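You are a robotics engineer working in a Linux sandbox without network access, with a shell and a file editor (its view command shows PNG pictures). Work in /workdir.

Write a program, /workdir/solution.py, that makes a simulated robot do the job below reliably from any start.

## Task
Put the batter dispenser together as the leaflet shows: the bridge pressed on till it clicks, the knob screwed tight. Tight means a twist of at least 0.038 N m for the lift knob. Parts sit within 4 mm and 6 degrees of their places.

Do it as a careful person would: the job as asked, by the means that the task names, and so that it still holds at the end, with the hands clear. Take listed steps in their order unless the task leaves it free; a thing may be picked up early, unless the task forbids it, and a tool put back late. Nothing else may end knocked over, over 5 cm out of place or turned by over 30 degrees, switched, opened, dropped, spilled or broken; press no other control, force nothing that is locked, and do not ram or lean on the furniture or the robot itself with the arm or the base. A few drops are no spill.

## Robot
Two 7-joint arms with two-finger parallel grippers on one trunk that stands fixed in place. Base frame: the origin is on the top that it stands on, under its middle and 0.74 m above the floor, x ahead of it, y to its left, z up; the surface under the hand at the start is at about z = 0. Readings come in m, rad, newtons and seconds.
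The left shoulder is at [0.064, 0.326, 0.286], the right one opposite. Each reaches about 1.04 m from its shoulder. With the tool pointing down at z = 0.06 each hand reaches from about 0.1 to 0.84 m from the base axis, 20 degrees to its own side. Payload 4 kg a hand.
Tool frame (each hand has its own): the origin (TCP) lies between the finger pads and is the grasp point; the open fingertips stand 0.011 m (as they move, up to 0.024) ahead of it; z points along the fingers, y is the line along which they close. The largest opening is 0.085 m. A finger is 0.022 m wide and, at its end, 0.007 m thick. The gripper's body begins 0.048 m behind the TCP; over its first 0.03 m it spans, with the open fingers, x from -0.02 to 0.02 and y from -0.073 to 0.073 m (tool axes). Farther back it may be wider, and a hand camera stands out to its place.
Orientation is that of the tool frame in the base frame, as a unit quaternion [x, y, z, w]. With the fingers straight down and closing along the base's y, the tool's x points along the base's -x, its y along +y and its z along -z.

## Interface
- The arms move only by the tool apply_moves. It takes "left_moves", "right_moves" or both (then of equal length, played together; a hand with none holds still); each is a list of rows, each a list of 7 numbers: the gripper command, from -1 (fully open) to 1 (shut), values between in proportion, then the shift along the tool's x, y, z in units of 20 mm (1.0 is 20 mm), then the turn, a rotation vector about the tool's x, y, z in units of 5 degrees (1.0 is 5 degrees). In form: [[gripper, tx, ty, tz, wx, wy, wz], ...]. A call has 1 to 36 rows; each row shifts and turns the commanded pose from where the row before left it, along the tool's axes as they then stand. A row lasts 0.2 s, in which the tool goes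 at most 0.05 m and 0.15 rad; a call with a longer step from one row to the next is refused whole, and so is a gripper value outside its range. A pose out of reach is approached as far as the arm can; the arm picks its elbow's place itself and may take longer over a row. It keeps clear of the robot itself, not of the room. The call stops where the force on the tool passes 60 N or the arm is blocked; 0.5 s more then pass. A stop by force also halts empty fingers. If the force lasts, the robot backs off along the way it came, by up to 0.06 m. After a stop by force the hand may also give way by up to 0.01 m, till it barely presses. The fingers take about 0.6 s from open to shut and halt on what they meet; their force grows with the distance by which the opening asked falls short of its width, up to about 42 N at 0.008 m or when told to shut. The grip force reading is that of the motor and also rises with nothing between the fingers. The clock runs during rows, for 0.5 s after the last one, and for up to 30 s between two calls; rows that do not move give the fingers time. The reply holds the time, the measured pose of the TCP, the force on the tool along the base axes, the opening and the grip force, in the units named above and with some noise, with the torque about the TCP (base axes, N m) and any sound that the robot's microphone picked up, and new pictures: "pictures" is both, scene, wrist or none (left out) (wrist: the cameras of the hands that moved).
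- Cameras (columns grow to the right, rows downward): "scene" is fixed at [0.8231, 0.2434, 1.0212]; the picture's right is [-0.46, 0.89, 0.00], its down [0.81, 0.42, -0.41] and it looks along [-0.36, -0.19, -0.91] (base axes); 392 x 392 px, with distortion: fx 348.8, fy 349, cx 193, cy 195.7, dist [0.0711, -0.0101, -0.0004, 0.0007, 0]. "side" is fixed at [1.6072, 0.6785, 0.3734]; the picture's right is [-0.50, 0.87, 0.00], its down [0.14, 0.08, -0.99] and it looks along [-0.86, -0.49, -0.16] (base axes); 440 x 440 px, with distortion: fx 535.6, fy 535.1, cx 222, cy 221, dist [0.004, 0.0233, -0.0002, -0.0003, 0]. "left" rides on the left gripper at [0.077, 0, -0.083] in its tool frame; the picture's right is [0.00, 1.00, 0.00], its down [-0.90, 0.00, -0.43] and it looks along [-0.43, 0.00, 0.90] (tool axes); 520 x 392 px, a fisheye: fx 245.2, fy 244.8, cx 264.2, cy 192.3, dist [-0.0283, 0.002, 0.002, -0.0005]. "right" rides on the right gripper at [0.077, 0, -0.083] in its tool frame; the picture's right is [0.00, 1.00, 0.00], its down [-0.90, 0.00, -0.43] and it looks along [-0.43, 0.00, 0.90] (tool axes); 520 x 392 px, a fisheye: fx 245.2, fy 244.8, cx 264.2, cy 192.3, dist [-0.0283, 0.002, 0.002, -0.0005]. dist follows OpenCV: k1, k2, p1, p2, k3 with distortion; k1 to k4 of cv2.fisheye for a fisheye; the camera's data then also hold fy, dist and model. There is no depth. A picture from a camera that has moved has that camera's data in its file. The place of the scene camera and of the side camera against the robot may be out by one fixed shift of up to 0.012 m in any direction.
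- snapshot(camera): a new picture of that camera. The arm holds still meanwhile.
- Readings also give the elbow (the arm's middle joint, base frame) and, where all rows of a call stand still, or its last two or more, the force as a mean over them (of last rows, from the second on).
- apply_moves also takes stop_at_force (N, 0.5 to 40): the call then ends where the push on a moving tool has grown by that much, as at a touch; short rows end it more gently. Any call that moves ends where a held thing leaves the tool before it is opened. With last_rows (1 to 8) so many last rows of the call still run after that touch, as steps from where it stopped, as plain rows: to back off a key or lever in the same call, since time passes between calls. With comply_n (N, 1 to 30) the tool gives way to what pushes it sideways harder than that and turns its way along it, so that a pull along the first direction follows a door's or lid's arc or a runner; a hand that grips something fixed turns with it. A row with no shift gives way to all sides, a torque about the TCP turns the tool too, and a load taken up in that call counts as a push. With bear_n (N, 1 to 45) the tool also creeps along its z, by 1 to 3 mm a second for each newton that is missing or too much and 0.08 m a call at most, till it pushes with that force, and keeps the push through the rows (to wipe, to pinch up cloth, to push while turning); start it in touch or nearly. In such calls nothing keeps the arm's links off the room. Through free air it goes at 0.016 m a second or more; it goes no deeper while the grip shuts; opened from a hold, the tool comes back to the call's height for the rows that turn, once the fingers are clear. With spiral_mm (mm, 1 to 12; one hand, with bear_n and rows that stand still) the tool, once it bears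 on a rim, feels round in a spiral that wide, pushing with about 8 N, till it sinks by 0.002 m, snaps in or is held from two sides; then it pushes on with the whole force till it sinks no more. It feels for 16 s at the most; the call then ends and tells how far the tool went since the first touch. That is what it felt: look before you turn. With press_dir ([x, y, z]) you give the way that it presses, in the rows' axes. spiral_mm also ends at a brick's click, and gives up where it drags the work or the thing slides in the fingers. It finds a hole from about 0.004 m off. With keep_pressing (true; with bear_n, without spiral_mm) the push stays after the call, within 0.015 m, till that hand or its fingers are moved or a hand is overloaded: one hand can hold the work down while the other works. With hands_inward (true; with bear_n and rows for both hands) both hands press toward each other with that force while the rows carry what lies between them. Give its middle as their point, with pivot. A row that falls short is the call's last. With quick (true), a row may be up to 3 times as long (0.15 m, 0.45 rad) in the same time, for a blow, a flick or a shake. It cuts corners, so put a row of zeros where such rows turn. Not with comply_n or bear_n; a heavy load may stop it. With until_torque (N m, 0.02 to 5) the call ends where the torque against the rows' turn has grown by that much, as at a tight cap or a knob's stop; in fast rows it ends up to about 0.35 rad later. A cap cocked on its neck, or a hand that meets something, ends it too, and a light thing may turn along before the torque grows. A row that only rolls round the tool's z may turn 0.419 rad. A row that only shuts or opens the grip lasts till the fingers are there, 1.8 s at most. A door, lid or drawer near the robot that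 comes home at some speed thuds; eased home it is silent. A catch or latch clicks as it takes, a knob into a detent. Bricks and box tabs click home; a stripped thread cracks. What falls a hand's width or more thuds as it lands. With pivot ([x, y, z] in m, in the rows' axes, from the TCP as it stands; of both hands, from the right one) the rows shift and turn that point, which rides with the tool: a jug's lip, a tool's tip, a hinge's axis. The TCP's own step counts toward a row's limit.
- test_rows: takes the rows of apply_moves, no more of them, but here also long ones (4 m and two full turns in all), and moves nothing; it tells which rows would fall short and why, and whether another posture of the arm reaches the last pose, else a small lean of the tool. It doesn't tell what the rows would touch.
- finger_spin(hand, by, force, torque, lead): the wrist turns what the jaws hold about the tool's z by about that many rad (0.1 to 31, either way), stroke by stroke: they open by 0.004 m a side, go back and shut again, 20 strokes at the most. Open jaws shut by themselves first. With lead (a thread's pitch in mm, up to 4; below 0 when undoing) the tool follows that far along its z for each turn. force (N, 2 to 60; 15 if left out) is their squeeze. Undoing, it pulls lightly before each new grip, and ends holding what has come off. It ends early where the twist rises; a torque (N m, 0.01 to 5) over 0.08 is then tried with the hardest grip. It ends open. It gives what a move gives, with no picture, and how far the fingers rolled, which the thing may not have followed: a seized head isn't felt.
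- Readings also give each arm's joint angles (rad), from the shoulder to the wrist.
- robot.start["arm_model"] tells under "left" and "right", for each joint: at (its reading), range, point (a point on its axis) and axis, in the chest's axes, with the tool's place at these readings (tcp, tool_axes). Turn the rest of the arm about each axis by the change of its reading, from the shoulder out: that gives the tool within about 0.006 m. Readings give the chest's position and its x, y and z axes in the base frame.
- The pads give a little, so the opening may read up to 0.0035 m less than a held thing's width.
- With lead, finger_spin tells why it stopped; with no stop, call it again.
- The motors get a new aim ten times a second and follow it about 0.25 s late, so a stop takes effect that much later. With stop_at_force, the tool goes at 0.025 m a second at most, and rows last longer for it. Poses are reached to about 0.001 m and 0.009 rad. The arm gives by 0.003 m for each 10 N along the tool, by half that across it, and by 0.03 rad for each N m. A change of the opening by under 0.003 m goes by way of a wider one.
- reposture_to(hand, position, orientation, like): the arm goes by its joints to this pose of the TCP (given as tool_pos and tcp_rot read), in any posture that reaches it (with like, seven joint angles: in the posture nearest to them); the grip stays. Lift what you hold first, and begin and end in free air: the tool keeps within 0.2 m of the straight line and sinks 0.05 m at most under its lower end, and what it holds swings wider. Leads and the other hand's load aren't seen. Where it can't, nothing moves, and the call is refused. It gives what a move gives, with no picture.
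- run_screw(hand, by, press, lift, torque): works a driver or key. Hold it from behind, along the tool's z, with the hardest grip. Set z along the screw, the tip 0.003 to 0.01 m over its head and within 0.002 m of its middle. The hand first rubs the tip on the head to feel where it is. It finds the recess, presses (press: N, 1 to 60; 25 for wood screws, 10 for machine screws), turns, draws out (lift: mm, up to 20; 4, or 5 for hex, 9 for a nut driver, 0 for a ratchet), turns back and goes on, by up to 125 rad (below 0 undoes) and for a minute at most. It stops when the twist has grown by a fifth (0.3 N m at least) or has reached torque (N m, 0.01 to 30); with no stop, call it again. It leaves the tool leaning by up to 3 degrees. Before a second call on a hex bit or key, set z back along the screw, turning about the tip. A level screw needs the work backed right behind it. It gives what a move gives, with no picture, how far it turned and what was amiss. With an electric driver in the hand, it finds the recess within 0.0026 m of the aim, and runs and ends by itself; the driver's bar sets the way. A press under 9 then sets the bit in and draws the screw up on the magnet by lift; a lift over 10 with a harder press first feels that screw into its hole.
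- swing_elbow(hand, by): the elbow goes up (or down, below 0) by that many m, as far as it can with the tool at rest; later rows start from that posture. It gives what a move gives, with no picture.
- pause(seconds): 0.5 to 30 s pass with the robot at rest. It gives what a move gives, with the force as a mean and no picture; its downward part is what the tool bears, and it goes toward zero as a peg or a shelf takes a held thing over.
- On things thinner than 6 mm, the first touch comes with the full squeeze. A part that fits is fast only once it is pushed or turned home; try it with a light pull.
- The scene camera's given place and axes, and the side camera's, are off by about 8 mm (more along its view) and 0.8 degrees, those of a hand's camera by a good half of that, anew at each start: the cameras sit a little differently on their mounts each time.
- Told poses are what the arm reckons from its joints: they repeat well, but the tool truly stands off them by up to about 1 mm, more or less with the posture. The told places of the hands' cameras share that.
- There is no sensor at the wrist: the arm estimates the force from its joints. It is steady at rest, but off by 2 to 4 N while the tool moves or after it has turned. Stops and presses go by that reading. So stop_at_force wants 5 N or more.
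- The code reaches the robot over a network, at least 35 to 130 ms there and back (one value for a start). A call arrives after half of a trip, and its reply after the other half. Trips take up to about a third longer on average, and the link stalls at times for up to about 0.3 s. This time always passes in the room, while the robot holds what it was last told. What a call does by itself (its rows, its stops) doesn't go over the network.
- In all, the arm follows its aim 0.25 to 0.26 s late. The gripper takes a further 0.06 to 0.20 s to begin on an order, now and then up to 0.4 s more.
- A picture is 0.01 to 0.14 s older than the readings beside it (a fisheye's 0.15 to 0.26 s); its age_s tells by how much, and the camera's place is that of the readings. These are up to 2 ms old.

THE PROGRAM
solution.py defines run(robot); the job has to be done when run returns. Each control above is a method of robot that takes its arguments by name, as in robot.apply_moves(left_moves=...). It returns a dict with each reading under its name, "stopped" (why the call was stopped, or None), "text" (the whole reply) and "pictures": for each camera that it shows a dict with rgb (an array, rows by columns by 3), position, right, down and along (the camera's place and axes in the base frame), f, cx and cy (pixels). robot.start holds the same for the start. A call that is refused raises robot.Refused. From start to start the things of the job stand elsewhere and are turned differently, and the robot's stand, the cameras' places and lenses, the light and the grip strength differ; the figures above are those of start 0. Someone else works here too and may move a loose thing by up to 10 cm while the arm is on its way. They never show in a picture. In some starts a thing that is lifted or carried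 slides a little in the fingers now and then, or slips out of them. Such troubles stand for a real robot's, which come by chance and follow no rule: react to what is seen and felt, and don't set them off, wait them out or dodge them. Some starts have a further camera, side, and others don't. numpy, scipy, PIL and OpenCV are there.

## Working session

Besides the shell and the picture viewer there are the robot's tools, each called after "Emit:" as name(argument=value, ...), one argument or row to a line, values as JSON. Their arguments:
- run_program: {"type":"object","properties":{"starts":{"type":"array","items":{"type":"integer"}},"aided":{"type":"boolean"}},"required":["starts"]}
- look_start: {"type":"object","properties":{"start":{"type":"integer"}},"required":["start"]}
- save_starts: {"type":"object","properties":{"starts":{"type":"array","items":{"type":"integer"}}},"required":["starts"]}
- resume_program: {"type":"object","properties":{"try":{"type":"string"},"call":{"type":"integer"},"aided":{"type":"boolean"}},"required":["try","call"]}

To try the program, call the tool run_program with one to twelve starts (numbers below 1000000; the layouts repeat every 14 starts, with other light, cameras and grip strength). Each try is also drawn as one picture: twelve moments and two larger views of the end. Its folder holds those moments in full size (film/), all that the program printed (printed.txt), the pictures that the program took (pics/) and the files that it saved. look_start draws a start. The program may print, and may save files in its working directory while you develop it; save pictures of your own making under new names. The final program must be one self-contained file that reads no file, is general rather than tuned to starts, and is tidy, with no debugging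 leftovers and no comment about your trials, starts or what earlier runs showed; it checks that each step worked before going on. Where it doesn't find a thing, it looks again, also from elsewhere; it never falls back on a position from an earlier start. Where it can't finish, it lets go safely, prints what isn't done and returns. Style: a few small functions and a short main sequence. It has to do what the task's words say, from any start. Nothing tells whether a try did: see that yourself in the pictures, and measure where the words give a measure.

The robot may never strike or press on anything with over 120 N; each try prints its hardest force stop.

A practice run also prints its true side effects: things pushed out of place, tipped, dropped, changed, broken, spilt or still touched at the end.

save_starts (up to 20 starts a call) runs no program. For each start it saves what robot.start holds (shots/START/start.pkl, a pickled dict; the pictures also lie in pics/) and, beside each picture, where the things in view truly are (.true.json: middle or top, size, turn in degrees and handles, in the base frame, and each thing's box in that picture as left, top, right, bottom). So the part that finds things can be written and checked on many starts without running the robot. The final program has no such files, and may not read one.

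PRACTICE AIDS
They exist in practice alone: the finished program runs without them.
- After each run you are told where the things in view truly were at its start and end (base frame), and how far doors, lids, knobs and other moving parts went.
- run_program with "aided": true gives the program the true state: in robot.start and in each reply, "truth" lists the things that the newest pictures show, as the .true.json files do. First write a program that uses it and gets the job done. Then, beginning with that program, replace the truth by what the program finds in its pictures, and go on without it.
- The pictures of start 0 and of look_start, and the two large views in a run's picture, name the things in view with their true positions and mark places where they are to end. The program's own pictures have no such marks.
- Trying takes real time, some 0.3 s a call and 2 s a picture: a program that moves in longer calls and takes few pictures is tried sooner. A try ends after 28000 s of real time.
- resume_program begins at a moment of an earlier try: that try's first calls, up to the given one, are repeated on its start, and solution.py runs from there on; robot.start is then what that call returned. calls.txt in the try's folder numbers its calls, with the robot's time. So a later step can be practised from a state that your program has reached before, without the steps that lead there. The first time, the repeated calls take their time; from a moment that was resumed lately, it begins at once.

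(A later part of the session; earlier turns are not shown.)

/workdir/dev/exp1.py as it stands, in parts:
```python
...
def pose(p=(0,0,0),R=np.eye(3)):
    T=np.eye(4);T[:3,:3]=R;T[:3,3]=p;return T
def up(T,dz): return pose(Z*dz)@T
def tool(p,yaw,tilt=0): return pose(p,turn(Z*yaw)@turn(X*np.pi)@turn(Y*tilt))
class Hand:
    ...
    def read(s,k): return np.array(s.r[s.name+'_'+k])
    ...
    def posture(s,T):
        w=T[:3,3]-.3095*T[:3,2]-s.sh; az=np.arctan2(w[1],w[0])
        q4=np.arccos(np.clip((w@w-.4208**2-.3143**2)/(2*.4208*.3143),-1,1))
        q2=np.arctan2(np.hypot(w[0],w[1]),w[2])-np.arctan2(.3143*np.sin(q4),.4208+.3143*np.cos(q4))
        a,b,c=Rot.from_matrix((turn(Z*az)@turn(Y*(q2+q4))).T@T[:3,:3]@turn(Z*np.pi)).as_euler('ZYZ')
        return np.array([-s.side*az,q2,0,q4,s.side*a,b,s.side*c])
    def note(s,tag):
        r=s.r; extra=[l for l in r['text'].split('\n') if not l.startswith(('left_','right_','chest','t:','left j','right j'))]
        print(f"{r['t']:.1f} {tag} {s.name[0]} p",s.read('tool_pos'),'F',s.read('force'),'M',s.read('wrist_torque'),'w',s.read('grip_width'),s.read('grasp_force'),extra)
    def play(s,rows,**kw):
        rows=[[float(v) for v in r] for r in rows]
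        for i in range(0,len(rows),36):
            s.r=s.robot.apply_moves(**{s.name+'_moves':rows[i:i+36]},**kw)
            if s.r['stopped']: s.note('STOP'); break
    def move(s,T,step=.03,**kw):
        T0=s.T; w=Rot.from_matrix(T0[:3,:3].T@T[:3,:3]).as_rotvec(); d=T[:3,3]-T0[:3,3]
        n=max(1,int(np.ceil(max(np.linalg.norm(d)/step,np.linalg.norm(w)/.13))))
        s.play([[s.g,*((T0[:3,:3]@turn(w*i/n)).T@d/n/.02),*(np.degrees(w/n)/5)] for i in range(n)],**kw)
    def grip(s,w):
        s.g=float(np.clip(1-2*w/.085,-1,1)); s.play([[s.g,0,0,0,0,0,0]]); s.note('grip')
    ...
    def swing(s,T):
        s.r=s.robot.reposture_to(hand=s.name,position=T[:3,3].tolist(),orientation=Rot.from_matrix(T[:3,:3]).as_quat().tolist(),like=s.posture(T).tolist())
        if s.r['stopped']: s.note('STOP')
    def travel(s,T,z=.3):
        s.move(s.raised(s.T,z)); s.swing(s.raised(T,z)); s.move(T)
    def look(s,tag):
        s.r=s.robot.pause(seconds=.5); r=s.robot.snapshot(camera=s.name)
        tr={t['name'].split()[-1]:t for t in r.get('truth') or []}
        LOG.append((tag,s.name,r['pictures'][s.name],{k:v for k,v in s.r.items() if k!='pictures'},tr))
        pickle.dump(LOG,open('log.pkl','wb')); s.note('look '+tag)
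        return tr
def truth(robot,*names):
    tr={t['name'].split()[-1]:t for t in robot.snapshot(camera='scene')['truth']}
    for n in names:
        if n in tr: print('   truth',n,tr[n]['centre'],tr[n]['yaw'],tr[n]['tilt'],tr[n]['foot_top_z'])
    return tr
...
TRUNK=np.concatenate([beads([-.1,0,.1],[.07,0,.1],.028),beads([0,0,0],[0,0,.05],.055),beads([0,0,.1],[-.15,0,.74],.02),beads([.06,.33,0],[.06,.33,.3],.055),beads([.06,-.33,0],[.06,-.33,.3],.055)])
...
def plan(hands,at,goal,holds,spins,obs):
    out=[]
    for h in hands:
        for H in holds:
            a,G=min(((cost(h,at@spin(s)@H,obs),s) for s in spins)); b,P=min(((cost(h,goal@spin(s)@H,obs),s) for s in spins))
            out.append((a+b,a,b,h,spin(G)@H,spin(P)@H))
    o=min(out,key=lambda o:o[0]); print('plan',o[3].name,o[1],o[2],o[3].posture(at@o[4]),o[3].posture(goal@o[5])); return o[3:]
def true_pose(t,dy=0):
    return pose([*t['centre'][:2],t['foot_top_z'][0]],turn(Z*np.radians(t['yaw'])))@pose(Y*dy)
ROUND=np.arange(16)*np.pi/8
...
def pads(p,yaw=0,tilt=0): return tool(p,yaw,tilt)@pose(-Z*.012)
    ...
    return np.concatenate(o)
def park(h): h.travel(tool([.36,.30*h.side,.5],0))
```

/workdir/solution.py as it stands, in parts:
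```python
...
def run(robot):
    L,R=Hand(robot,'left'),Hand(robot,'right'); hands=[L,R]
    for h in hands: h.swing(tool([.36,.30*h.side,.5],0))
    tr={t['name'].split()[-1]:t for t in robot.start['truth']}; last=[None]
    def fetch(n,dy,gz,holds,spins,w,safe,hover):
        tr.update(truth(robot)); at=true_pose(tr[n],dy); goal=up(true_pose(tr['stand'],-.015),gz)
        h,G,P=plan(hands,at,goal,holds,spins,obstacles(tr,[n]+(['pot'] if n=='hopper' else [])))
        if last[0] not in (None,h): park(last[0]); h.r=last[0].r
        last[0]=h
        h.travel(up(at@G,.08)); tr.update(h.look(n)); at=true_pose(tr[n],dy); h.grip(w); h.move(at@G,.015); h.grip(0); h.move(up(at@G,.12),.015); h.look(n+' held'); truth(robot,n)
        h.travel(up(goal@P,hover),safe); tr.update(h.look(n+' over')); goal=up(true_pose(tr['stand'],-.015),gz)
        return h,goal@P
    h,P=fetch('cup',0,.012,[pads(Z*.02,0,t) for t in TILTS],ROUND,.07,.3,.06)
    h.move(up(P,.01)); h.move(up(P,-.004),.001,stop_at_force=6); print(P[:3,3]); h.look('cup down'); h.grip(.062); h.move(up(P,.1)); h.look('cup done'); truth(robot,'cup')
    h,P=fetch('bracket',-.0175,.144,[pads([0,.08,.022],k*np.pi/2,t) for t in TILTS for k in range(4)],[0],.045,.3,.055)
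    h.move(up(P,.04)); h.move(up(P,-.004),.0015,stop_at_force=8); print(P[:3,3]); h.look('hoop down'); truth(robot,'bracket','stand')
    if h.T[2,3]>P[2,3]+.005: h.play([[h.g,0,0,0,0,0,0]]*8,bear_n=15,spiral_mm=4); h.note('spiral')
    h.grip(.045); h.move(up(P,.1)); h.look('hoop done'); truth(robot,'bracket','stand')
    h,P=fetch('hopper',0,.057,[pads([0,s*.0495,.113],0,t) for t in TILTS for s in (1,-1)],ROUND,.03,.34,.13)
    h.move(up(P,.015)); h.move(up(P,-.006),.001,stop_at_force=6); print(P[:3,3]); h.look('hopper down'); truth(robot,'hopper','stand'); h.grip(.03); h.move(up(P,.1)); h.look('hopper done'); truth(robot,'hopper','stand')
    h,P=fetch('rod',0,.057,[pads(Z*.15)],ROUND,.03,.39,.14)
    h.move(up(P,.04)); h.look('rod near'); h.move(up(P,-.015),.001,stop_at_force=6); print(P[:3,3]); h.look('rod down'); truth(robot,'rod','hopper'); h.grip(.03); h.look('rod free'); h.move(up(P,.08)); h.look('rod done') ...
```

Emit:
run_program(
  starts=[4],
  aided=true,
)

```text
start 4: the program crashed; ended at 61 s after 35 calls; force stops 0; side effects: none; picture: runs/007_start4/film.png
truly, at the start (base frame, m): dispenser stand middle [0.289, 0.02, 0.089], turned -66.0 degrees; drip cup middle [0.141, -0.178, 0.015], turned -8.0 degrees; hoop bracket middle [0.343, 0.283, 0.017], turned 95.0 degrees; batter hopper middle [0.317, 0.512, 0.069], turned -68.0 degrees; valve rod middle [0.356, -0.239, 0.096], turned -60.0 degrees; valve spring middle [0.377, -0.276, 0.045], turned -60.0 degrees; guide bridge middle [0.431, -0.08, 0.014], turned -94.0 degrees; lift knob middle [0.398, -0.312, 0.04], turned -60.0 degrees; leaflet middle [0.61, 0.187, 0.133], turned -94.0 degrees; parts block middle [0.377, -0.276, 0.023], turned -60.0 degrees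; draining pot middle [0.317, 0.512, 0.052], turned -68.0 degrees
truly, at the end (base frame, m): dispenser stand middle [0.289, 0.02, 0.089], turned -66.0 degrees; drip cup middle [0.276, 0.014, 0.027], turned -87.0 degrees; hoop bracket middle [0.343, 0.283, 0.017], turned 95.0 degrees; batter hopper middle [0.317, 0.512, 0.069], turned -68.0 degrees; valve rod middle [0.356, -0.239, 0.096], turned -60.0 degrees; valve spring middle [0.377, -0.276, 0.045], turned -60.0 degrees; guide bridge middle [0.431, -0.08, 0.014], turned -94.0 degrees; lift knob middle [0.398, -0.312, 0.04], turned -60.0 degrees
-5.1] M [ 0.41 -0.13 -0.06] w 0.0495 43.1 []
   truth cup [0.14, -0.178, 0.135] -7.0 0 [0.12, 0.15]
43.2 look cup over l p [0.2754 0.0115 0.1036] F [ 0.  -2.7 -3.1] M [ 0.25 -0.07 -0.02] w 0.0495 43.5 []
48.0 STOP l p [0.274  0.011  0.0442] F [-0.7 -0.5  0.3] M [ 0.21 -0.14 -0.05] w 0.0495 43.6 ["stopped in row 15 (left hand): the force on the tool changed by as much as was asked; the commanded pose now lies on the row's line, as far along as the tool got"]
[0.2742 0.011  0.0436]
49.2 look cup down l p [0.274  0.011  0.0442] F [-1.  -0.4  0.3] M [ 0.22 -0.17 -0.07] w 0.0495 43.3 []
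50.5 grip l p [0.274  0.011  0.0441] F [-0.7 -0.7 -0.1] M [ 0.21 -0.16 -0.07] w 0.0624 0.1 []
53.1 look cup done l p [0.274  0.0115 0.1435] F [-0.7 -0.7 -0.4] M [ 0.06 -0.19 -0.18] w 0.0624 0.1 []
   truth cup [0.276, 0.014, 0.027] -87.0 0 [0.012, 0.042]
plan right 0.0 1.322500000000005 [1.2223 1.065  0.     0.9891 0.     1.0874 0.4358] [ 0.9171  0.5131  0.      1.6096 -0.      1.0188 -2.069 ]
Traceback (most recent call last):
  File "solution.py", line 114, in run
    h,P=fetch('bracket',-.0175,.144,[pads([0,.08,.022],k*np.pi/2,t) for t in TILTS for k in range(4)],[0],.045,.3,.055)
        ~~~~~^^^^^^^^^^^^^^^^^^^^^^^^^^^^^^^^^^^^^^^^^^^^^^^^^^^^^^^^^^^^^^^^^^^^^^^^^^^^^^^^^^^^^^^^^^^^^^^^^^^^^^^^^^
  File "solution.py", line 109, in fetch
    h.travel(up(at@G,.08)); tr.update(h.look(n)); at=true_pose(tr[n],dy); h.grip(w); h.move(at@G,.015); h.grip(0); h.move(up(at@G,.12),.015); h.look(n+' held'); truth(robot,n)
    ~~~~~~~~^^^^^^^^^^^^^^
  File "solution.py", line 47, in travel
    s.move(s.raised(s.T,z)); s.swing(s.raised(T,z)); s.move(T)
                             ~~~~~~~^^^^^^^^^^^^^^^
  File "solution.py", line 44, in swing
    s.r=s.robot.reposture_to(hand=s.name,position=T[:3,3].tolist(),orientation=Rot.from_matrix(T[:3,:3]).as_quat().tolist(),like=s.posture(T).tolist())
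        ~~~~~~~~~~~~~~~~~~~~^^^^^^^^^^^^^^^^^^^^^^^^^^^^^^^^^^^^^^^^^^^^^^^^^^^^^^^^^^^^^^^^^^^^^^^^^^^^^^^^^^^^^^^^^^^^^^^^^^^^^^^^^^^^^^^^^^^^^^^^^^^
Refused: it found no way there; nothing moved
```

```bash
cd /workdir; python3 - <<'EOF'
for f in ('solution.py','dev/exp1.py'):
    s=open(f).read()
    s=s.replace("def park(h): h.travel(tool([.36,.30*h.side,.5],0))","def park(h):\n    h.travel(tool([.36,.28*h.side,.5],0),.45); h.swing(tool([.44,.30*h.side,.88],0,np.radians(68))); h.note('park'); print(h.read('joint angles'),h.read('elbow'))")
    s=s.replace("        last[0]=h\n","        if last[0] is not h: h.swing(tool([.36,.28*h.side,.5],0))\n        last[0]=h\n")
    s=s.replace("h.swing(tool([.36,.30*h.side,.5],0))\n    tr=","park(h)\n    tr=")
    open(f,'w').write(s)
import sys; sys.path.insert(0,'dev')
from exp1 import *
class R: start={}
h=Hand(R,'left'); T=tool([.44,.3,.88],0,np.radians(68)); print(T,h.posture(T))
EOF
```

```text
[[ 0.3746  0.      0.9272  0.44  ]
 [ 0.     -1.     -0.      0.3   ]
 [ 0.9272  0.     -0.3746  0.88  ]
 [ 0.      0.      0.      1.    ]] [ 0.3119 -0.0552  0.      0.4504  0.2885  1.5769 -0.1184]
```

Emit:
run_program(
  starts=[4],
  aided=true,
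)

```text
start 4: the program ran to its end; ended at 237 s after 140 calls; force stops 0; side effects: none; picture: runs/008_start4/film.png
truly, at the start (base frame, m): dispenser stand middle [0.289, 0.02, 0.089], turned -66.0 degrees; drip cup middle [0.141, -0.178, 0.015], turned -8.0 degrees; hoop bracket middle [0.343, 0.283, 0.017], turned 95.0 degrees; batter hopper middle [0.317, 0.512, 0.069], turned -68.0 degrees; valve rod middle [0.356, -0.239, 0.096], turned -60.0 degrees; valve spring middle [0.377, -0.276, 0.045], turned -60.0 degrees; guide bridge middle [0.431, -0.08, 0.014], turned -94.0 degrees; lift knob middle [0.398, -0.312, 0.04], turned -60.0 degrees; leaflet middle [0.61, 0.187, 0.133], turned -94.0 degrees; parts block middle [0.377, -0.276, 0.023], turned -60.0 degrees; draining pot middle [0.317, 0.512, 0.052], turned -68.0 degrees
truly, at the end (base frame, m): dispenser stand middle [0.289, 0.02, 0.089], turned -66.0 degrees; drip cup middle [0.276, 0.013, 0.027], turned -88.0 degrees; hoop bracket middle [0.291, 0.021, 0.156], turned -66.0 degrees; batter hopper middle [0.276, 0.013, 0.113], turned -157.0 degrees; valve rod middle [0.276, 0.013, 0.145], turned -64.0 degrees; valve spring middle [0.377, -0.276, 0.045], turned -60.0 degrees; guide bridge middle [0.431, -0.08, 0.014], turned -94.0 degrees; lift knob middle [0.398, -0.312, 0.04], turned -60.0 degrees; parts block middle [0.377, -0.276, 0.023], turned -60.0 degrees; leaflet middle [0.61, 0.187, 0.133], turned -94.0 degrees
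.0356  0.182 ]
172.3 look hopper down l p [ 0.2772 -0.0354  0.1776] F [-1.2  0.8  2.3] M [-0.07 -0.21 -0.09] w 0.005 41.0 []
   truth hopper [0.276, 0.012, 0.113] -156.0 1 [0.053, 0.174]
   truth stand [0.289, 0.02, 0.089] -66.0 0 [0.0, 0.178]
173.6 grip l p [ 0.2763 -0.0354  0.1761] F [-0.6  0.3 -0.4] M [-0.08 -0.01 -0.08] w 0.03 0.0 []
176.2 look hopper done l p [ 0.2766 -0.0355  0.2823] F [-0.7  0.1  0.7] M [ 0.04 -0.23  0.1 ] w 0.03 0.1 []
   truth hopper [0.276, 0.013, 0.113] -157.0 1 [0.052, 0.174]
   truth stand [0.289, 0.02, 0.089] -66.0 0 [0.0, 0.178]
plan right -1.3322676295501878e-15 -1.3322676295501878e-15 [ 0.2983  0.2005  0.      2.1393 -0.      0.8018  2.1888] [1.0114 0.3218 0.     1.7698 0.     1.05   1.3709]
189.3 park l p [0.4403 0.2996 0.8795] F [ 0.2 -1.4 -1.1] M [-0.28 -0.34 -0.02] w 0.03 0.0 []
[ 0.422 -0.054  0.093  0.443  0.304  1.585 -0.117] [0.042  0.3442 0.7058]
202.7 look rod r p [ 0.3563 -0.2393  0.2496] F [-3.6 -0.6 -0.9] M [ 0.06 -0.54  0.11] w 0.0452 0.0 []
203.9 grip r p [ 0.3564 -0.2394  0.2495] F [-3.4 -0.9 -2.4] M [ 0.14 -0.46  0.08] w 0.03 0.0 []
206.9 grip r p [ 0.3566 -0.2387  0.1698] F [-2.7  0.2 -0.9] M [ 0.1  -0.41  0.12] w 0.0059 41.7 []
210.5 look rod held r p [ 0.3554 -0.2395  0.2906] F [-2.9  0.2 -3.4] M [-0.01 -0.44 -0.09] w 0.0059 41.8 []
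   truth rod [0.356, -0.239, 0.217] -60.0 0 [0.129, 0.305]
217.5 look rod over r p [0.2752 0.0134 0.3592] F [-2.  -0.7 -0.7] M [ 0.14 -0.21  0.11] w 0.0059 41.7 []
220.2 look rod near r p [0.2756 0.014  0.2591] F [-3.3 -0.4 -0.2] M [ 0.07 -0.38  0.03] w 0.0059 42.1 []
230.6 STOP r p [0.2762 0.0136 0.2185] F [-0.4  0.4  2. ] M [-0.15  0.03  0.02] w 0.0059 41.8 ["stopped in row 9 (right hand): the force on the tool changed by as much as was asked; the commanded pose now lies on the row's line, as far along as the tool got"]
[0.2753 0.0139 0.219 ]
231.7 look rod down r p [0.2763 0.0136 0.2185] F [-0.3  0.2  2. ] M [-0.14  0.04  0.01] w 0.0059 41.8 []
   truth rod [0.276, 0.014, 0.145] -64.0 0 [0.057, 0.233]
   truth hopper [0.276, 0.013, 0.113] -157.0 1 [0.052, 0.174]
233.0 grip r p [0.2762 0.0136 0.2184] F [-1.1  0.2  1.1] M [-0.11 -0.07  0.01] w 0.03 0.1 []
234.1 look rod free r p [0.2763 0.0136 0.2185] F [-0.8 -0.3  0.5] M [-0.05 -0.04  0.01] w 0.03 0.1 []
236.6 look rod done r p [0.2749 0.0141 0.2988] F [ 0.8 -0.5 -2.5] M [ 0.01  0.17 -0.13] w 0.03 0.1 []
   truth rod [0.276, 0.013, 0.145] -64.0 1 [0.057, 0.233]
   truth hopper [0.276, 0.013, 0.113] -157.0 1 [0.052, 0.174]
```

```bash
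cd /workdir; grep -n -A22 "look bracket over" runs/008_start4/printed.txt | cut -c1-250; cat > dev/lm.py <<'EOF'
import sys,pickle,numpy as np,cv2,argparse
a=argparse.ArgumentParser(); a.add_argument('run'); a.add_argument('tags',nargs='*'); a.add_argument('-c',type=int,default=3); a.add_argument('-s',type=float,default=1.3); a.add_argument('--crop',type=int,nargs=4,default=[0,0,520,392]); a.add_argument('-g',type=float,default=.8)
a=a.parse_args(); import glob
log=pickle.load(open(glob.glob(f'/workdir/runs/{a.run}*/log.pkl')[0],'rb'))
if not a.tags: print([(i,l[0]) for i,l in enumerate(log)]); sys.exit()
ims=[]
for i,l in enumerate(log):
    if l[0] in a.tags or str(i) in a.tags:
        im=l[2]['rgb'][a.crop[1]:a.crop[3],a.crop[0]:a.crop[2]]; im=(255*(im/255)**a.g).astype(np.uint8); im=cv2.resize(im,None,fx=a.s,fy=a.s,interpolation=cv2.INTER_CUBIC)
        cv2.putText(im,f'{i} {l[0]} {l[1]}',(4,14),0,.5,(255,255,0)); ims.append(im)
while len(ims)%a.c and len(ims)>a.c: ims.append(ims[0]*0)
cv2.imwrite('/tmp/m1.png',np.vstack([np.hstack(ims[i:i+a.c]) for i in range(0,len(ims),a.c)])[...,::-1])
EOF
python3 dev/lm.py 008 "bracket over" "hopper" "hopper held" "hopper over" "hopper done" "rod" "rod over" "rod near" "rod done" -s 1.15; tail -3 runs/008_start4/calls.txt
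```

```text
26:109.3 look bracket over r p [0.3485 0.0467 0.2335] F [3.1 1.3 3.3] M [-0.1   0.54  0.02] w 0.0281 43.6 []
27-117.3 STOP r p [0.3485 0.0466 0.1754] F [-0.8 -0.1  2.5] M [ 0.07 -0.16  0.01] w 0.0281 43.9 ["stopped in row 30 (right hand): the force on the tool changed by as much as was asked; the commanded pose now lies on the row's line, as far along as th
28-[0.3484 0.0464 0.178 ]
29-118.5 look hoop down r p [0.3485 0.0466 0.1753] F [-0.7 -0.2  2.3] M [ 0.09 -0.16  0.01] w 0.0281 43.9 []
30-   truth bracket [0.292, 0.021, 0.157] -66.0 0 [0.14, 0.174]
31-   truth stand [0.289, 0.02, 0.089] -66.0 0 [0.0, 0.178]
32-120.0 grip r p [0.3485 0.0467 0.1754] F [-0.7 -0.1  1.3] M [ 0.11 -0.11  0.01] w 0.0452 0.1 []
33-122.5 look hoop done r p [0.3483 0.0458 0.2772] F [-0.7  0.6 -0.9] M [-0.09 -0.06 -0.05] w 0.0452 0.0 []
34-   truth bracket [0.291, 0.021, 0.156] -66.0 1 [0.138, 0.174]
35-   truth stand [0.289, 0.02, 0.089] -66.0 0 [0.0, 0.178]
36-plan left -1.3322676295501878e-15 -1.3322676295501878e-15 [-0.5348  0.3608  0.      2.0589  0.      0.7219  2.1143] [1.0359 0.4093 0.     1.7723 0.     0.96   2.0795]
37-135.3 park r p [ 0.4402 -0.2997  0.8794] F [ 2.6 -1.7  0. ] M [0.15 0.23 0.15] w 0.0452 0.0 []
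38-[ 0.298 -0.051  0.007  0.438  0.265  1.585 -0.106] [ 0.042  -0.3411  0.7061]
39-148.6 look hopper l p [0.3667 0.5115 0.2144] F [ 0.9 -0.5  1. ] M [-0.11  0.23 -0.09] w 0.0624 0.0 []
40-150.0 grip l p [0.3667 0.5115 0.2143] F [ 1.2 -0.6  1. ] M [-0.09  0.29 -0.08] w 0.0304 0.1 []
41-153.0 grip l p [0.3669 0.512  0.1337] F [ 1.1 -0.7  0.5] M [-0.13  0.27  0.07] w 0.005 41.4 []
42-156.6 look hopper held l p [0.3666 0.5116 0.2545] F [ 0.3 -0.6 -0.6] M [ 0.19 -0.1  -0.15] w 0.005 41.7 []
43-   truth hopper [0.32, 0.512, 0.19] -68.0 1 [0.129, 0.25]
44-164.8 look hopper over l p [ 0.2761 -0.0355  0.3122] F [-1.1  2.6  1.4] M [-0.12 -0.02 -0.14] w 0.005 41.4 []
45-[ 0.2766 -0.0356  0.182 ]
46-172.3 look hopper down l p [ 0.2772 -0.0354  0.1776] F [-1.2  0.8  2.3] M [-0.07 -0.21 -0.09] w 0.005 41.0 []
47-   truth hopper [0.276, 0.012, 0.113] -156.0 1 [0.053, 0.174]
48-   truth stand [0.289, 0.02, 0.089] -66.0 0 [0.0, 0.178]
138 236.6 s pause
139 236.7 s snapshot
140 236.9 s snapshot
```

View /tmp/m1.png

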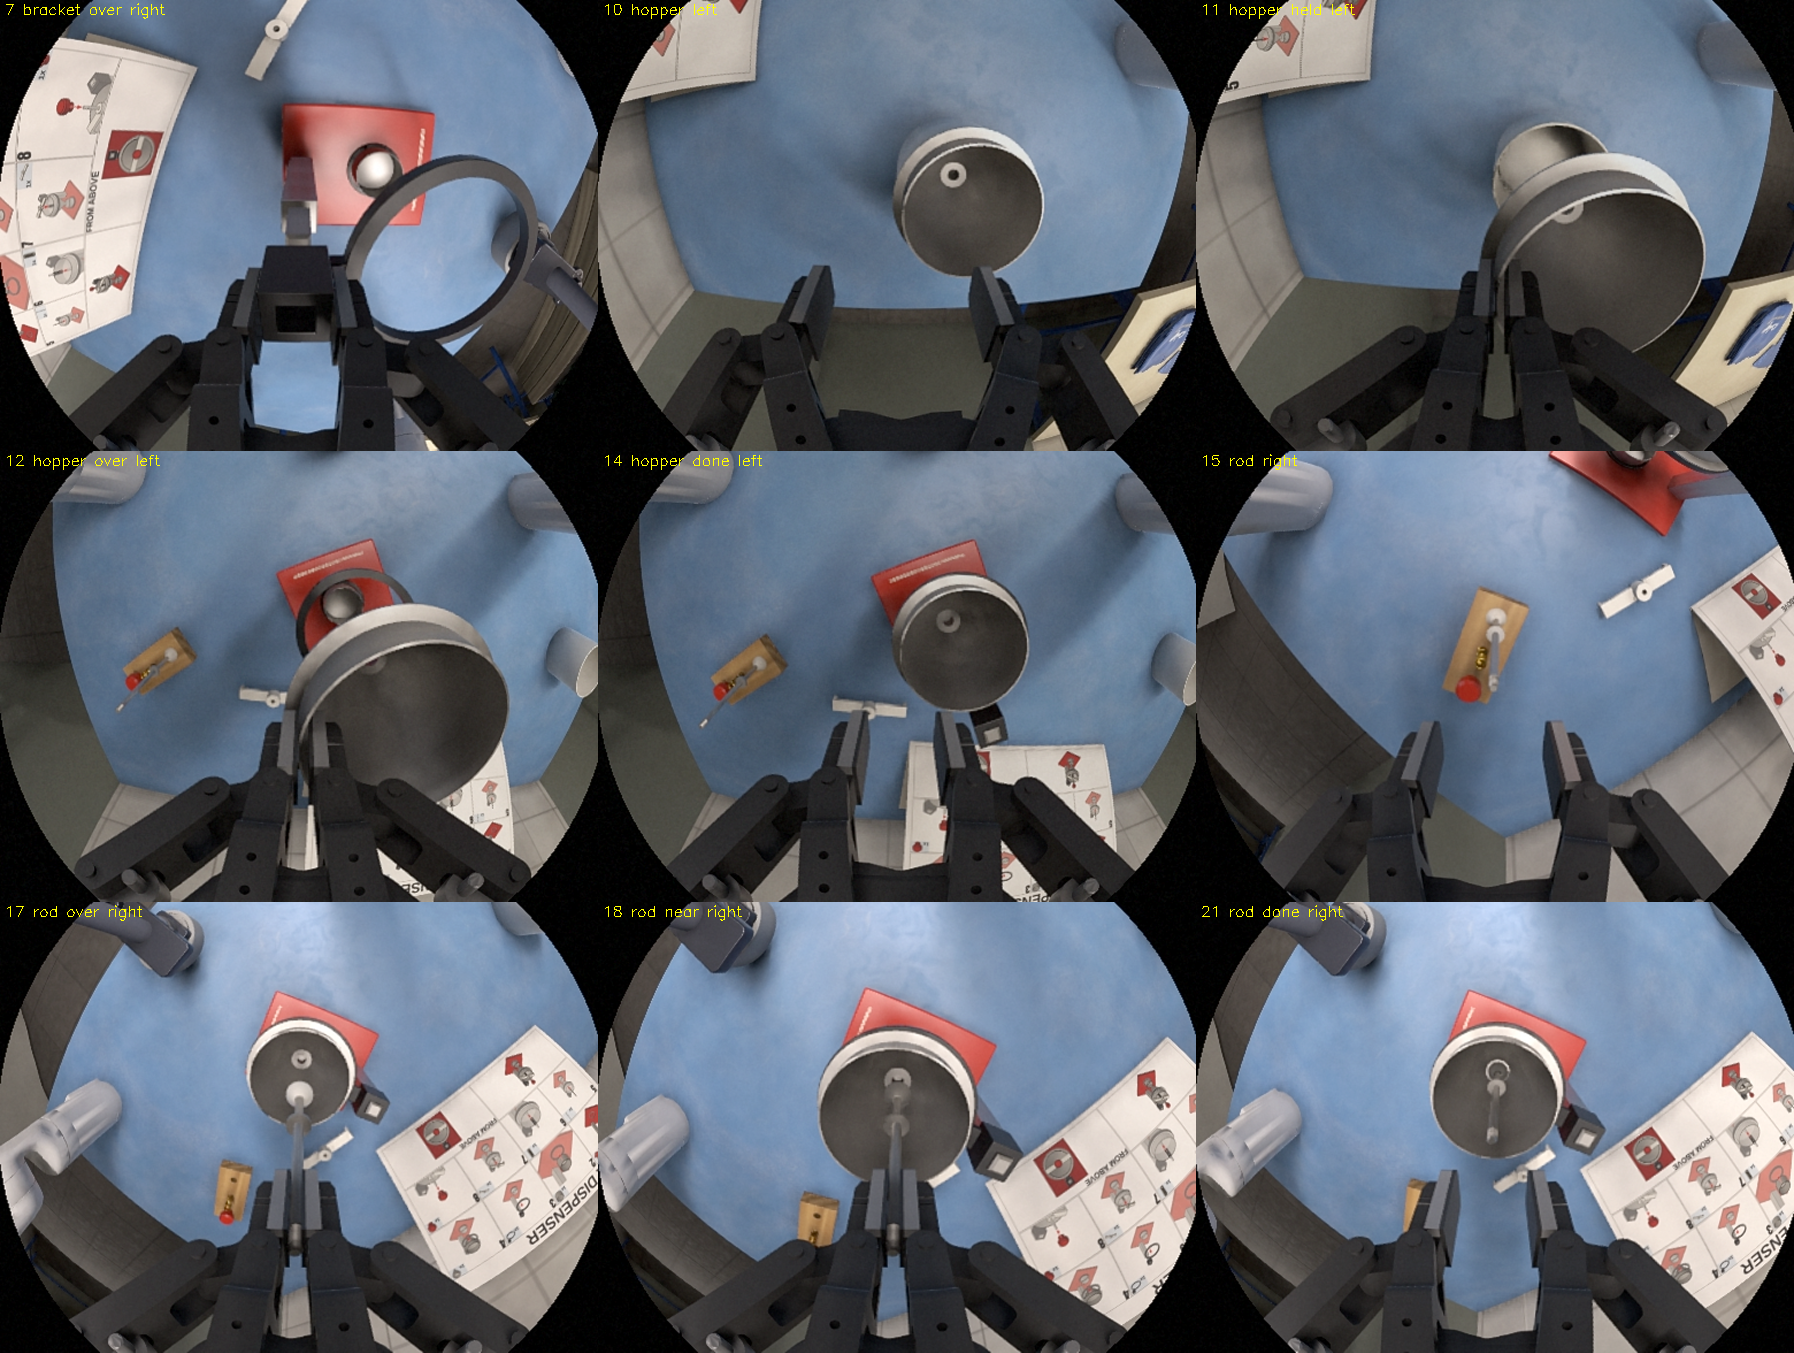

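```bash
cd /workdir; cat dev/exp1.py > solution.py; cat >> solution.py <<'EOF'
def run(robot):
    h=Hand(robot,'right'); h.g=1-2*.03/.085
    tr=truth(robot,'rod','spring','bridge','knob')
    def fetch(n,gz,holds,spins,w,safe,hover):
        tr.update(truth(robot)); at=true_pose(tr[n]); goal=up(true_pose(tr['stand'],-.015),gz)
        _,G,P=plan([h],at,goal,holds,spins,TRUNK)
        h.travel(up(at@G,.08)); tr.update(h.look(n)); at=true_pose(tr[n]); h.grip(w); h.move(at@G,.015); h.grip(0); h.move(up(at@G,.08),.015); h.look(n+' held'); truth(robot,n)
        goal[:2,3]=[.2760,.0135]
        h.travel(up(goal@P,hover),safe); tr.update(h.look(n+' over')); truth(robot,n,'rod')
        return goal@P
    P=fetch('spring',.133,[pads(Z*.034)],ROUND,.03,.32,.115)
    h.move(up(P,.105)); h.look('spring near'); h.move(up(P,.085),.001,stop_at_force=5); h.look('spring on'); truth(robot,'spring','rod'); h.move(up(P,.012),.004,stop_at_force=6); h.look('spring down'); truth(robot,'spring','rod'); h.grip(.03); h.move(up(P,.13)); h.look('spring done'); truth(robot,'spring','rod')
    P=fetch('bridge',.165,[pads(Z*.018,k*np.pi) for k in (0,1)],[0,np.pi],.04,.32,.085)
    h.move(up(P,.07)); h.look('bridge near'); h.move(up(P,.04),.001,stop_at_force=5); h.look('bridge on'); truth(robot,'bridge','rod'); h.move(up(P,-.01),.001,stop_at_force=6); print(P[:3,3]); h.look('bridge down'); truth(robot,'bridge','rod','spring')
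    for f in (10,15,20,30):
        h.play([[h.g,0,0,0,0,0,0]]*6,bear_n=f); h.note('bear %d'%f); truth(robot,'bridge','hopper','bracket','spring')
        if 'click' in h.r['text']: break
    h.grip(.04); h.move(up(P,.1)); h.look('bridge done'); truth(robot,'bridge','rod','spring')
    P=fetch('knob',.222,[pads(Z*.022)],ROUND,.045,.32,.03)
    h.move(up(P,.016)); h.look('knob near'); h.move(up(P,-.005),.001,stop_at_force=5); print(P[:3,3]); h.look('knob down'); truth(robot,'knob','rod')
EOF
```

```text
(no output)
```

Emit:
resume_program(
  try="008_start4",
  call=138,
  aided=true,
)

```text
start 4: the program ran to its end; ended at 373 s after 105 calls; force stops 0; side effects: bd knob is still touched; picture: runs/009_start4/film.png
truly, at the start (base frame, m): dispenser stand middle [0.289, 0.02, 0.089], turned -66.0 degrees; drip cup middle [0.141, -0.178, 0.015], turned -8.0 degrees; hoop bracket middle [0.343, 0.283, 0.017], turned 95.0 degrees; batter hopper middle [0.317, 0.512, 0.069], turned -68.0 degrees; valve rod middle [0.356, -0.239, 0.096], turned -60.0 degrees; valve spring middle [0.377, -0.276, 0.045], turned -60.0 degrees; guide bridge middle [0.431, -0.08, 0.014], turned -94.0 degrees; lift knob middle [0.398, -0.312, 0.04], turned -60.0 degrees; leaflet middle [0.61, 0.187, 0.133], turned -94.0 degrees; parts block middle [0.377, -0.276, 0.023], turned -60.0 degrees; draining pot middle [0.317, 0.512, 0.052], turned -68.0 degrees
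truly, at the end (base frame, m): dispenser stand middle [0.289, 0.02, 0.089], turned -66.0 degrees; drip cup middle [0.276, 0.013, 0.027], turned -88.0 degrees; hoop bracket middle [0.291, 0.021, 0.156], turned -66.0 degrees; batter hopper middle [0.276, 0.013, 0.113], turned -157.0 degrees; valve rod middle [0.276, 0.016, 0.145], turned -64.0 degrees; valve spring middle [0.276, 0.016, 0.154], turned -59.0 degrees; guide bridge middle [0.276, 0.017, 0.182], turned -66.0 degrees; lift knob middle [0.276, 0.013, 0.247], turned 158.0 degrees; parts block middle [0.377, -0.276, 0.023], turned -60.0 degrees; leaflet middle [0.61, 0.187, 0.133], turned -94.0 degrees
8] F [-1.2 -1.1 21.2] M [-0.35  0.21 -0.13] w 0.0208 44.1 []
   truth bridge [0.276, 0.016, 0.181] -66.0 5 [0.163, 0.199]
   truth hopper [0.276, 0.014, 0.112] -157.0 2 [0.05, 0.174]
   truth bracket [0.291, 0.021, 0.156] -66.0 2 [0.136, 0.175]
   truth spring [0.276, 0.016, 0.153] -59.0 1 [0.134, 0.172]
333.4 bear 30 r p [0.2768 0.0164 0.1966] F [-2.8 -1.8 29.4] M [-0.26  0.22 -0.12] w 0.0208 43.8 []
   truth bridge [0.277, 0.017, 0.18] -66.0 5 [0.162, 0.199]
   truth hopper [0.276, 0.014, 0.112] -157.0 2 [0.05, 0.174]
   truth bracket [0.291, 0.022, 0.155] -67.0 2 [0.136, 0.175]
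   truth spring [0.277, 0.017, 0.153] -60.0 2 [0.134, 0.171]
335.6 grip r p [0.2764 0.016  0.1978] F [ 1.   1.8 -0.3] M [-0.21  0.22 -0.2 ] w 0.0396 0.0 []
338.3 look bridge done r p [0.2762 0.0116 0.2782] F [-0.6  2.3 -1.9] M [-0.37  0.02 -0.2 ] w 0.0396 0.1 []
   truth bridge [0.276, 0.017, 0.182] -66.0 5 [0.163, 0.2]
   truth rod [0.276, 0.016, 0.145] -64.0 2 [0.057, 0.234]
   truth spring [0.276, 0.016, 0.154] -59.0 2 [0.135, 0.173]
plan right 0.08439445508351495 -1.3322676295501878e-15 [ 0.0532  0.5066  0.      2.1935 -0.      0.4416 -1.4931] [ 1.0114  0.282   0.      1.6957 -0.      1.1639  1.3709]
345.8 look knob r p [ 0.3988 -0.3121  0.1401] F [-1.4  0.1  0.2] M [ 0.05 -0.21 -0.08] w 0.0396 0.1 []
347.0 grip r p [ 0.3988 -0.3121  0.14  ] F [-1.3  0.4  0. ] M [ 0.   -0.2  -0.06] w 0.0449 0.2 []
350.1 grip r p [ 0.3977 -0.3119  0.0611] F [ 0.6  0.1 -1. ] M [-0.24  0.13 -0.06] w 0.0297 43.5 []
353.1 look knob held r p [ 0.3978 -0.3113  0.1398] F [-0.4  1.3 -2.1] M [-0.21  0.1  -0.13] w 0.0297 44.1 []
   truth knob [0.398, -0.312, 0.119] -60.0 0 [0.105, 0.133]
366.6 look knob over r p [0.2765 0.0141 0.2856] F [-1.4 -0.2 -1.2] M [-0.07 -0.03 -0.01] w 0.0297 43.4 []
   truth knob [0.276, 0.014, 0.265] 159.0 1 [0.251, 0.279]
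   truth rod [0.276, 0.016, 0.145] -64.0 2 [0.057, 0.234]
368.8 look knob near r p [0.2758 0.0129 0.2715] F [-1.5  0.3 -0.6] M [-0.09 -0.13 -0.11] w 0.0297 43.7 []
371.4 STOP r p [0.2759 0.0129 0.268 ] F [0.  0.3 0.1] M [-0.09  0.09  0.04] w 0.0297 44.0 ["stopped in row 9 (right hand): the force on the tool changed by as much as was asked; the commanded pose now lies on the row's line, as far along as the tool got"]
[0.276  0.0135 0.256 ]
372.6 look knob down r p [0.2759 0.013  0.268 ] F [-0.2  1.   0. ] M [-0.19  0.05  0.05] w 0.0297 43.9 []
   truth knob [0.276, 0.013, 0.247] 158.0 0 [0.233, 0.261]
   truth rod [0.276, 0.016, 0.145] -64.0 2 [0.057, 0.234]
```

```bash
cd /workdir; sed -n '8,48p' runs/009_start4/printed.txt | cut -c1-170; python3 dev/lm.py 009 "spring" "spring over" "spring near" "spring done" "bridge over" "bridge near" "bridge on" "bridge down" "bridge done" "knob over"  -s 1.8 -c 5 --crop 155 110 375 380
```

```text
247.9 grip r p [ 0.3774 -0.2766  0.0719] F [-1.1  0.3 -3.1] M [-0.05 -0.07 -0.08] w 0.0116 43.7 []
250.9 look spring held r p [ 0.3765 -0.2758  0.1524] F [ 0.6 -0.8 -3.1] M [ 0.06  0.06 -0.13] w 0.0116 43.8 []
   truth spring [0.376, -0.276, 0.125] -60.0 1 [0.106, 0.143]
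258.5 look spring over r p [0.276  0.0135 0.2937] F [ 0.6  1.5 -2.4] M [-0.27  0.22 -0.1 ] w 0.0116 43.8 []
   truth spring [0.276, 0.014, 0.266] -66.0 1 [0.248, 0.285]
   truth rod [0.276, 0.013, 0.145] -64.0 1 [0.057, 0.233]
260.7 look spring near r p [0.2757 0.0128 0.2842] F [-0.1 -0.5 -1.6] M [-0.03  0.16  0.02] w 0.0116 43.5 []
266.8 look spring on r p [0.2759 0.0134 0.2629] F [ 0.4 -1.   1. ] M [ 0.29 -0.07 -0.02] w 0.0116 43.7 []
   truth spring [0.276, 0.014, 0.236] -66.0 0 [0.217, 0.254]
   truth rod [0.276, 0.013, 0.145] -64.0 1 [0.057, 0.233]
272.4 look spring down r p [0.276  0.0135 0.1911] F [ 0.9  2.2 -0.5] M [-0.42  0.21 -0.06] w 0.0116 43.7 []
   truth spring [0.275, 0.014, 0.163] -66.0 1 [0.145, 0.182]
   truth rod [0.276, 0.013, 0.145] -64.0 1 [0.057, 0.233]
274.1 grip r p [0.276  0.0135 0.191 ] F [ 0.9  1.8 -0.7] M [-0.36  0.2  -0.06] w 0.03 0.2 []
276.6 look spring done r p [0.2755 0.0136 0.309 ] F [ 0.   0.5 -2.3] M [-0.06  0.06 -0.08] w 0.03 0.1 []
   truth spring [0.276, 0.013, 0.153] -59.0 1 [0.135, 0.172]
   truth rod [0.276, 0.013, 0.145] -64.0 1 [0.057, 0.233]
plan right 6.661338147750939e-16 0.0 [ 0.593   0.7161  0.      1.8497 -0.      0.5758 -2.2336] [ 1.0114  0.3528  0.      1.8127 -0.      0.9761 -2.1634]
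292.2 look bridge r p [ 0.43   -0.08    0.1103] F [ 1.   0.3 -0.8] M [-0.02  0.09 -0.08] w 0.03 0.1 []
293.3 grip r p [ 0.43   -0.08    0.1103] F [ 1.1  0.3 -0.1] M [-0.02  0.12 -0.1 ] w 0.0399 0.1 []
296.4 grip r p [ 0.431  -0.0807  0.0303] F [ 1.5  1.7 -0.7] M [-0.17  0.23 -0.07] w 0.0208 43.6 []
299.5 look bridge held r p [ 0.4312 -0.0799  0.1096] F [ 1.8  3.6 -1.8] M [-0.44  0.35 -0.11] w 0.0208 44.2 []
   truth bridge [0.431, -0.08, 0.093] -94.0 0 [0.079, 0.107]
306.1 look bridge over r p [0.2763 0.0129 0.2806] F [ 3.1  2.1 -1.1] M [-0.24  0.46 -0.16] w 0.0208 43.9 []
   truth bridge [0.276, 0.013, 0.264] -66.0 0 [0.25, 0.278]
   truth rod [0.276, 0.013, 0.145] -64.0 1 [0.057, 0.233]
308.3 look bridge near r p [0.2761 0.0138 0.2646] F [ 2.5  1.5 -0.4] M [-0.25  0.47 -0.11] w 0.0208 43.9 []
316.2 look bridge on r p [0.2763 0.0139 0.2352] F [-0.3 -0.2  0.3] M [ 0.11 -0.17  0.1 ] w 0.0208 43.9 []
   truth bridge [0.276, 0.014, 0.218] -66.0 1 [0.204, 0.232]
   truth rod [0.276, 0.014, 0.145] -64.0 0 [0.057, 0.233]
324.2 STOP r p [0.2762 0.0139 0.2029] F [-1.   0.1  2.1] M [-0.08 -0.12 -0.14] w 0.0208 43.9 ["stopped in row 36 (right hand): the force on the tool changed by as much as
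[0.276  0.0135 0.195 ]
325.4 look bridge down r p [0.2763 0.0139 0.2029] F [-1.1  0.4  1.6] M [-0.12 -0.13 -0.15] w 0.0208 43.5 []
   truth bridge [0.276, 0.014, 0.186] -66.0 0 [0.173, 0.2]
   truth rod [0.276, 0.014, 0.145] -64.0 0 [0.057, 0.233]
   truth spring [0.276, 0.014, 0.154] -59.0 0 [0.135, 0.172]
327.5 bear 10 r p [0.2764 0.0142 0.1984] F [1.1 1.3 5.8] M [-0.45  0.18 -0.07] w 0.0208 43.9 []
   truth bridge [0.276, 0.015, 0.182] -66.0 4 [0.164, 0.199]
   truth hopper [0.276, 0.013, 0.113] -157.0 1 [0.051, 0.175]
   truth bracket [0.291, 0.021, 0.156] -66.0 1 [0.137, 0.175]
   truth spring [0.276, 0.015, 0.153] -59.0 1 [0.135, 0.172]
```

View /tmp/m1.png

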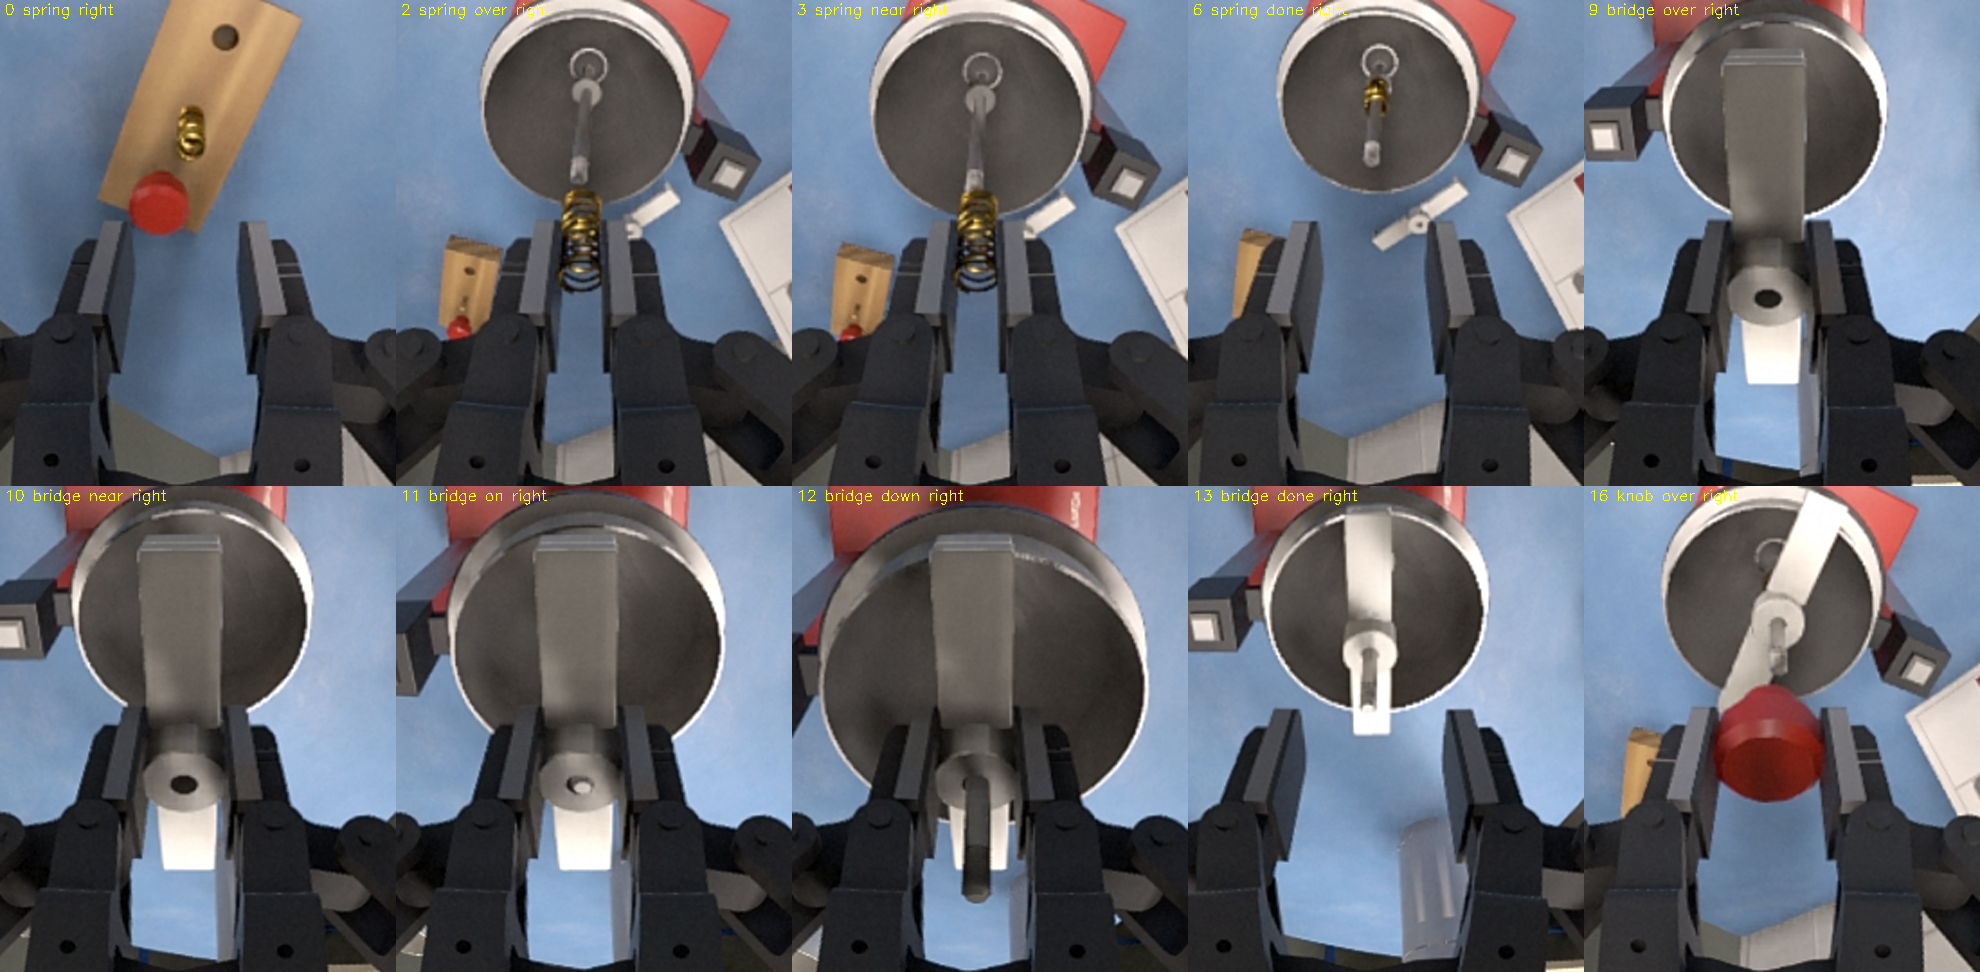

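```bash
cd /workdir; cat dev/exp1.py > solution.py; cat >> solution.py <<'EOF'
def run(robot):
    h=Hand(robot,'right'); h.g=1; L=Hand(robot,'left')
    B=np.array([.36,-.05,.38])
    h.travel(tool(B+Z*.03,0),.38)
    L.swing(tool([.36,.28,.5],0))
    # left camera looks along -y at the bridge's end
    R=np.array([Z,-X,-Y]).T
    for d,dx,dz in ((.17,0,.0),(.075,.05,.003),(.075,.05,-.02)):
        T=pose(B+[dx,d,dz],R)@pose([-.077,0,.083])
        (L.swing if d>.1 else lambda T:L.move(T,.01,stop_at_force=6))(T); L.look('side')
EOF
grep -n "" runs/009_start4/calls.txt | sed -n '1,3p'; grep -E " (299|300|306)\.[0-9] " runs/009_start4/calls.txt
```

```text
1:1 1.8 s apply_moves
2:2 10.2 s reposture_to
3:3 11.1 s apply_moves
185 299.5 s pause
186 299.6 s snapshot
187 299.8 s snapshot
191 306.1 s pause
192 306.2 s snapshot
193 306.3 s snapshot
```

Emit:
resume_program(
  try="009_start4",
  call=185,
  aided=true,
)

```text
start 4: the program ran to its end; ended at 331 s after 13 calls; force stops 0; side effects: bd bridge is still touched; picture: runs/010_start4/film.png
truly, at the start (base frame, m): dispenser stand middle [0.289, 0.02, 0.089], turned -66.0 degrees; drip cup middle [0.141, -0.178, 0.015], turned -8.0 degrees; hoop bracket middle [0.343, 0.283, 0.017], turned 95.0 degrees; batter hopper middle [0.317, 0.512, 0.069], turned -68.0 degrees; valve rod middle [0.356, -0.239, 0.096], turned -60.0 degrees; valve spring middle [0.377, -0.276, 0.045], turned -60.0 degrees; guide bridge middle [0.431, -0.08, 0.014], turned -94.0 degrees; lift knob middle [0.398, -0.312, 0.04], turned -60.0 degrees; leaflet middle [0.61, 0.187, 0.133], turned -94.0 degrees; parts block middle [0.377, -0.276, 0.023], turned -60.0 degrees; draining pot middle [0.317, 0.512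, 0.052], turned -68.0 degrees
truly, at the end (base frame, m): dispenser stand middle [0.289, 0.02, 0.089], turned -66.0 degrees; drip cup middle [0.276, 0.013, 0.027], turned -88.0 degrees; hoop bracket middle [0.291, 0.021, 0.156], turned -66.0 degrees; batter hopper middle [0.276, 0.013, 0.113], turned -157.0 degrees; valve rod middle [0.276, 0.013, 0.145], turned -64.0 degrees; valve spring middle [0.276, 0.013, 0.153], turned -59.0 degrees; guide bridge middle [0.36, -0.05, 0.393], turned 1.0 degrees; lift knob middle [0.398, -0.312, 0.04], turned -60.0 degrees; parts block middle [0.377, -0.276, 0.023], turned -60.0 degrees; leaflet middle [0.61, 0.187, 0.133], turned -94.0 degrees
322.1 look side l p [0.3602 0.0372 0.3035] F [ 0.9 -1.1  2.2] M [ 0.08 -0.23 -0.06] w 0.03 0.1 []
328.2 look side l p [ 0.4102 -0.0576  0.3053] F [-0.9  0.8  0.5] M [0.11 0.01 0.05] w 0.0851 0.0 []
331.0 look side l p [ 0.4094 -0.0579  0.2834] F [-0.2 -0.7  0.3] M [ 0.07 -0.06  0.07] w 0.0851 0.1 []
```

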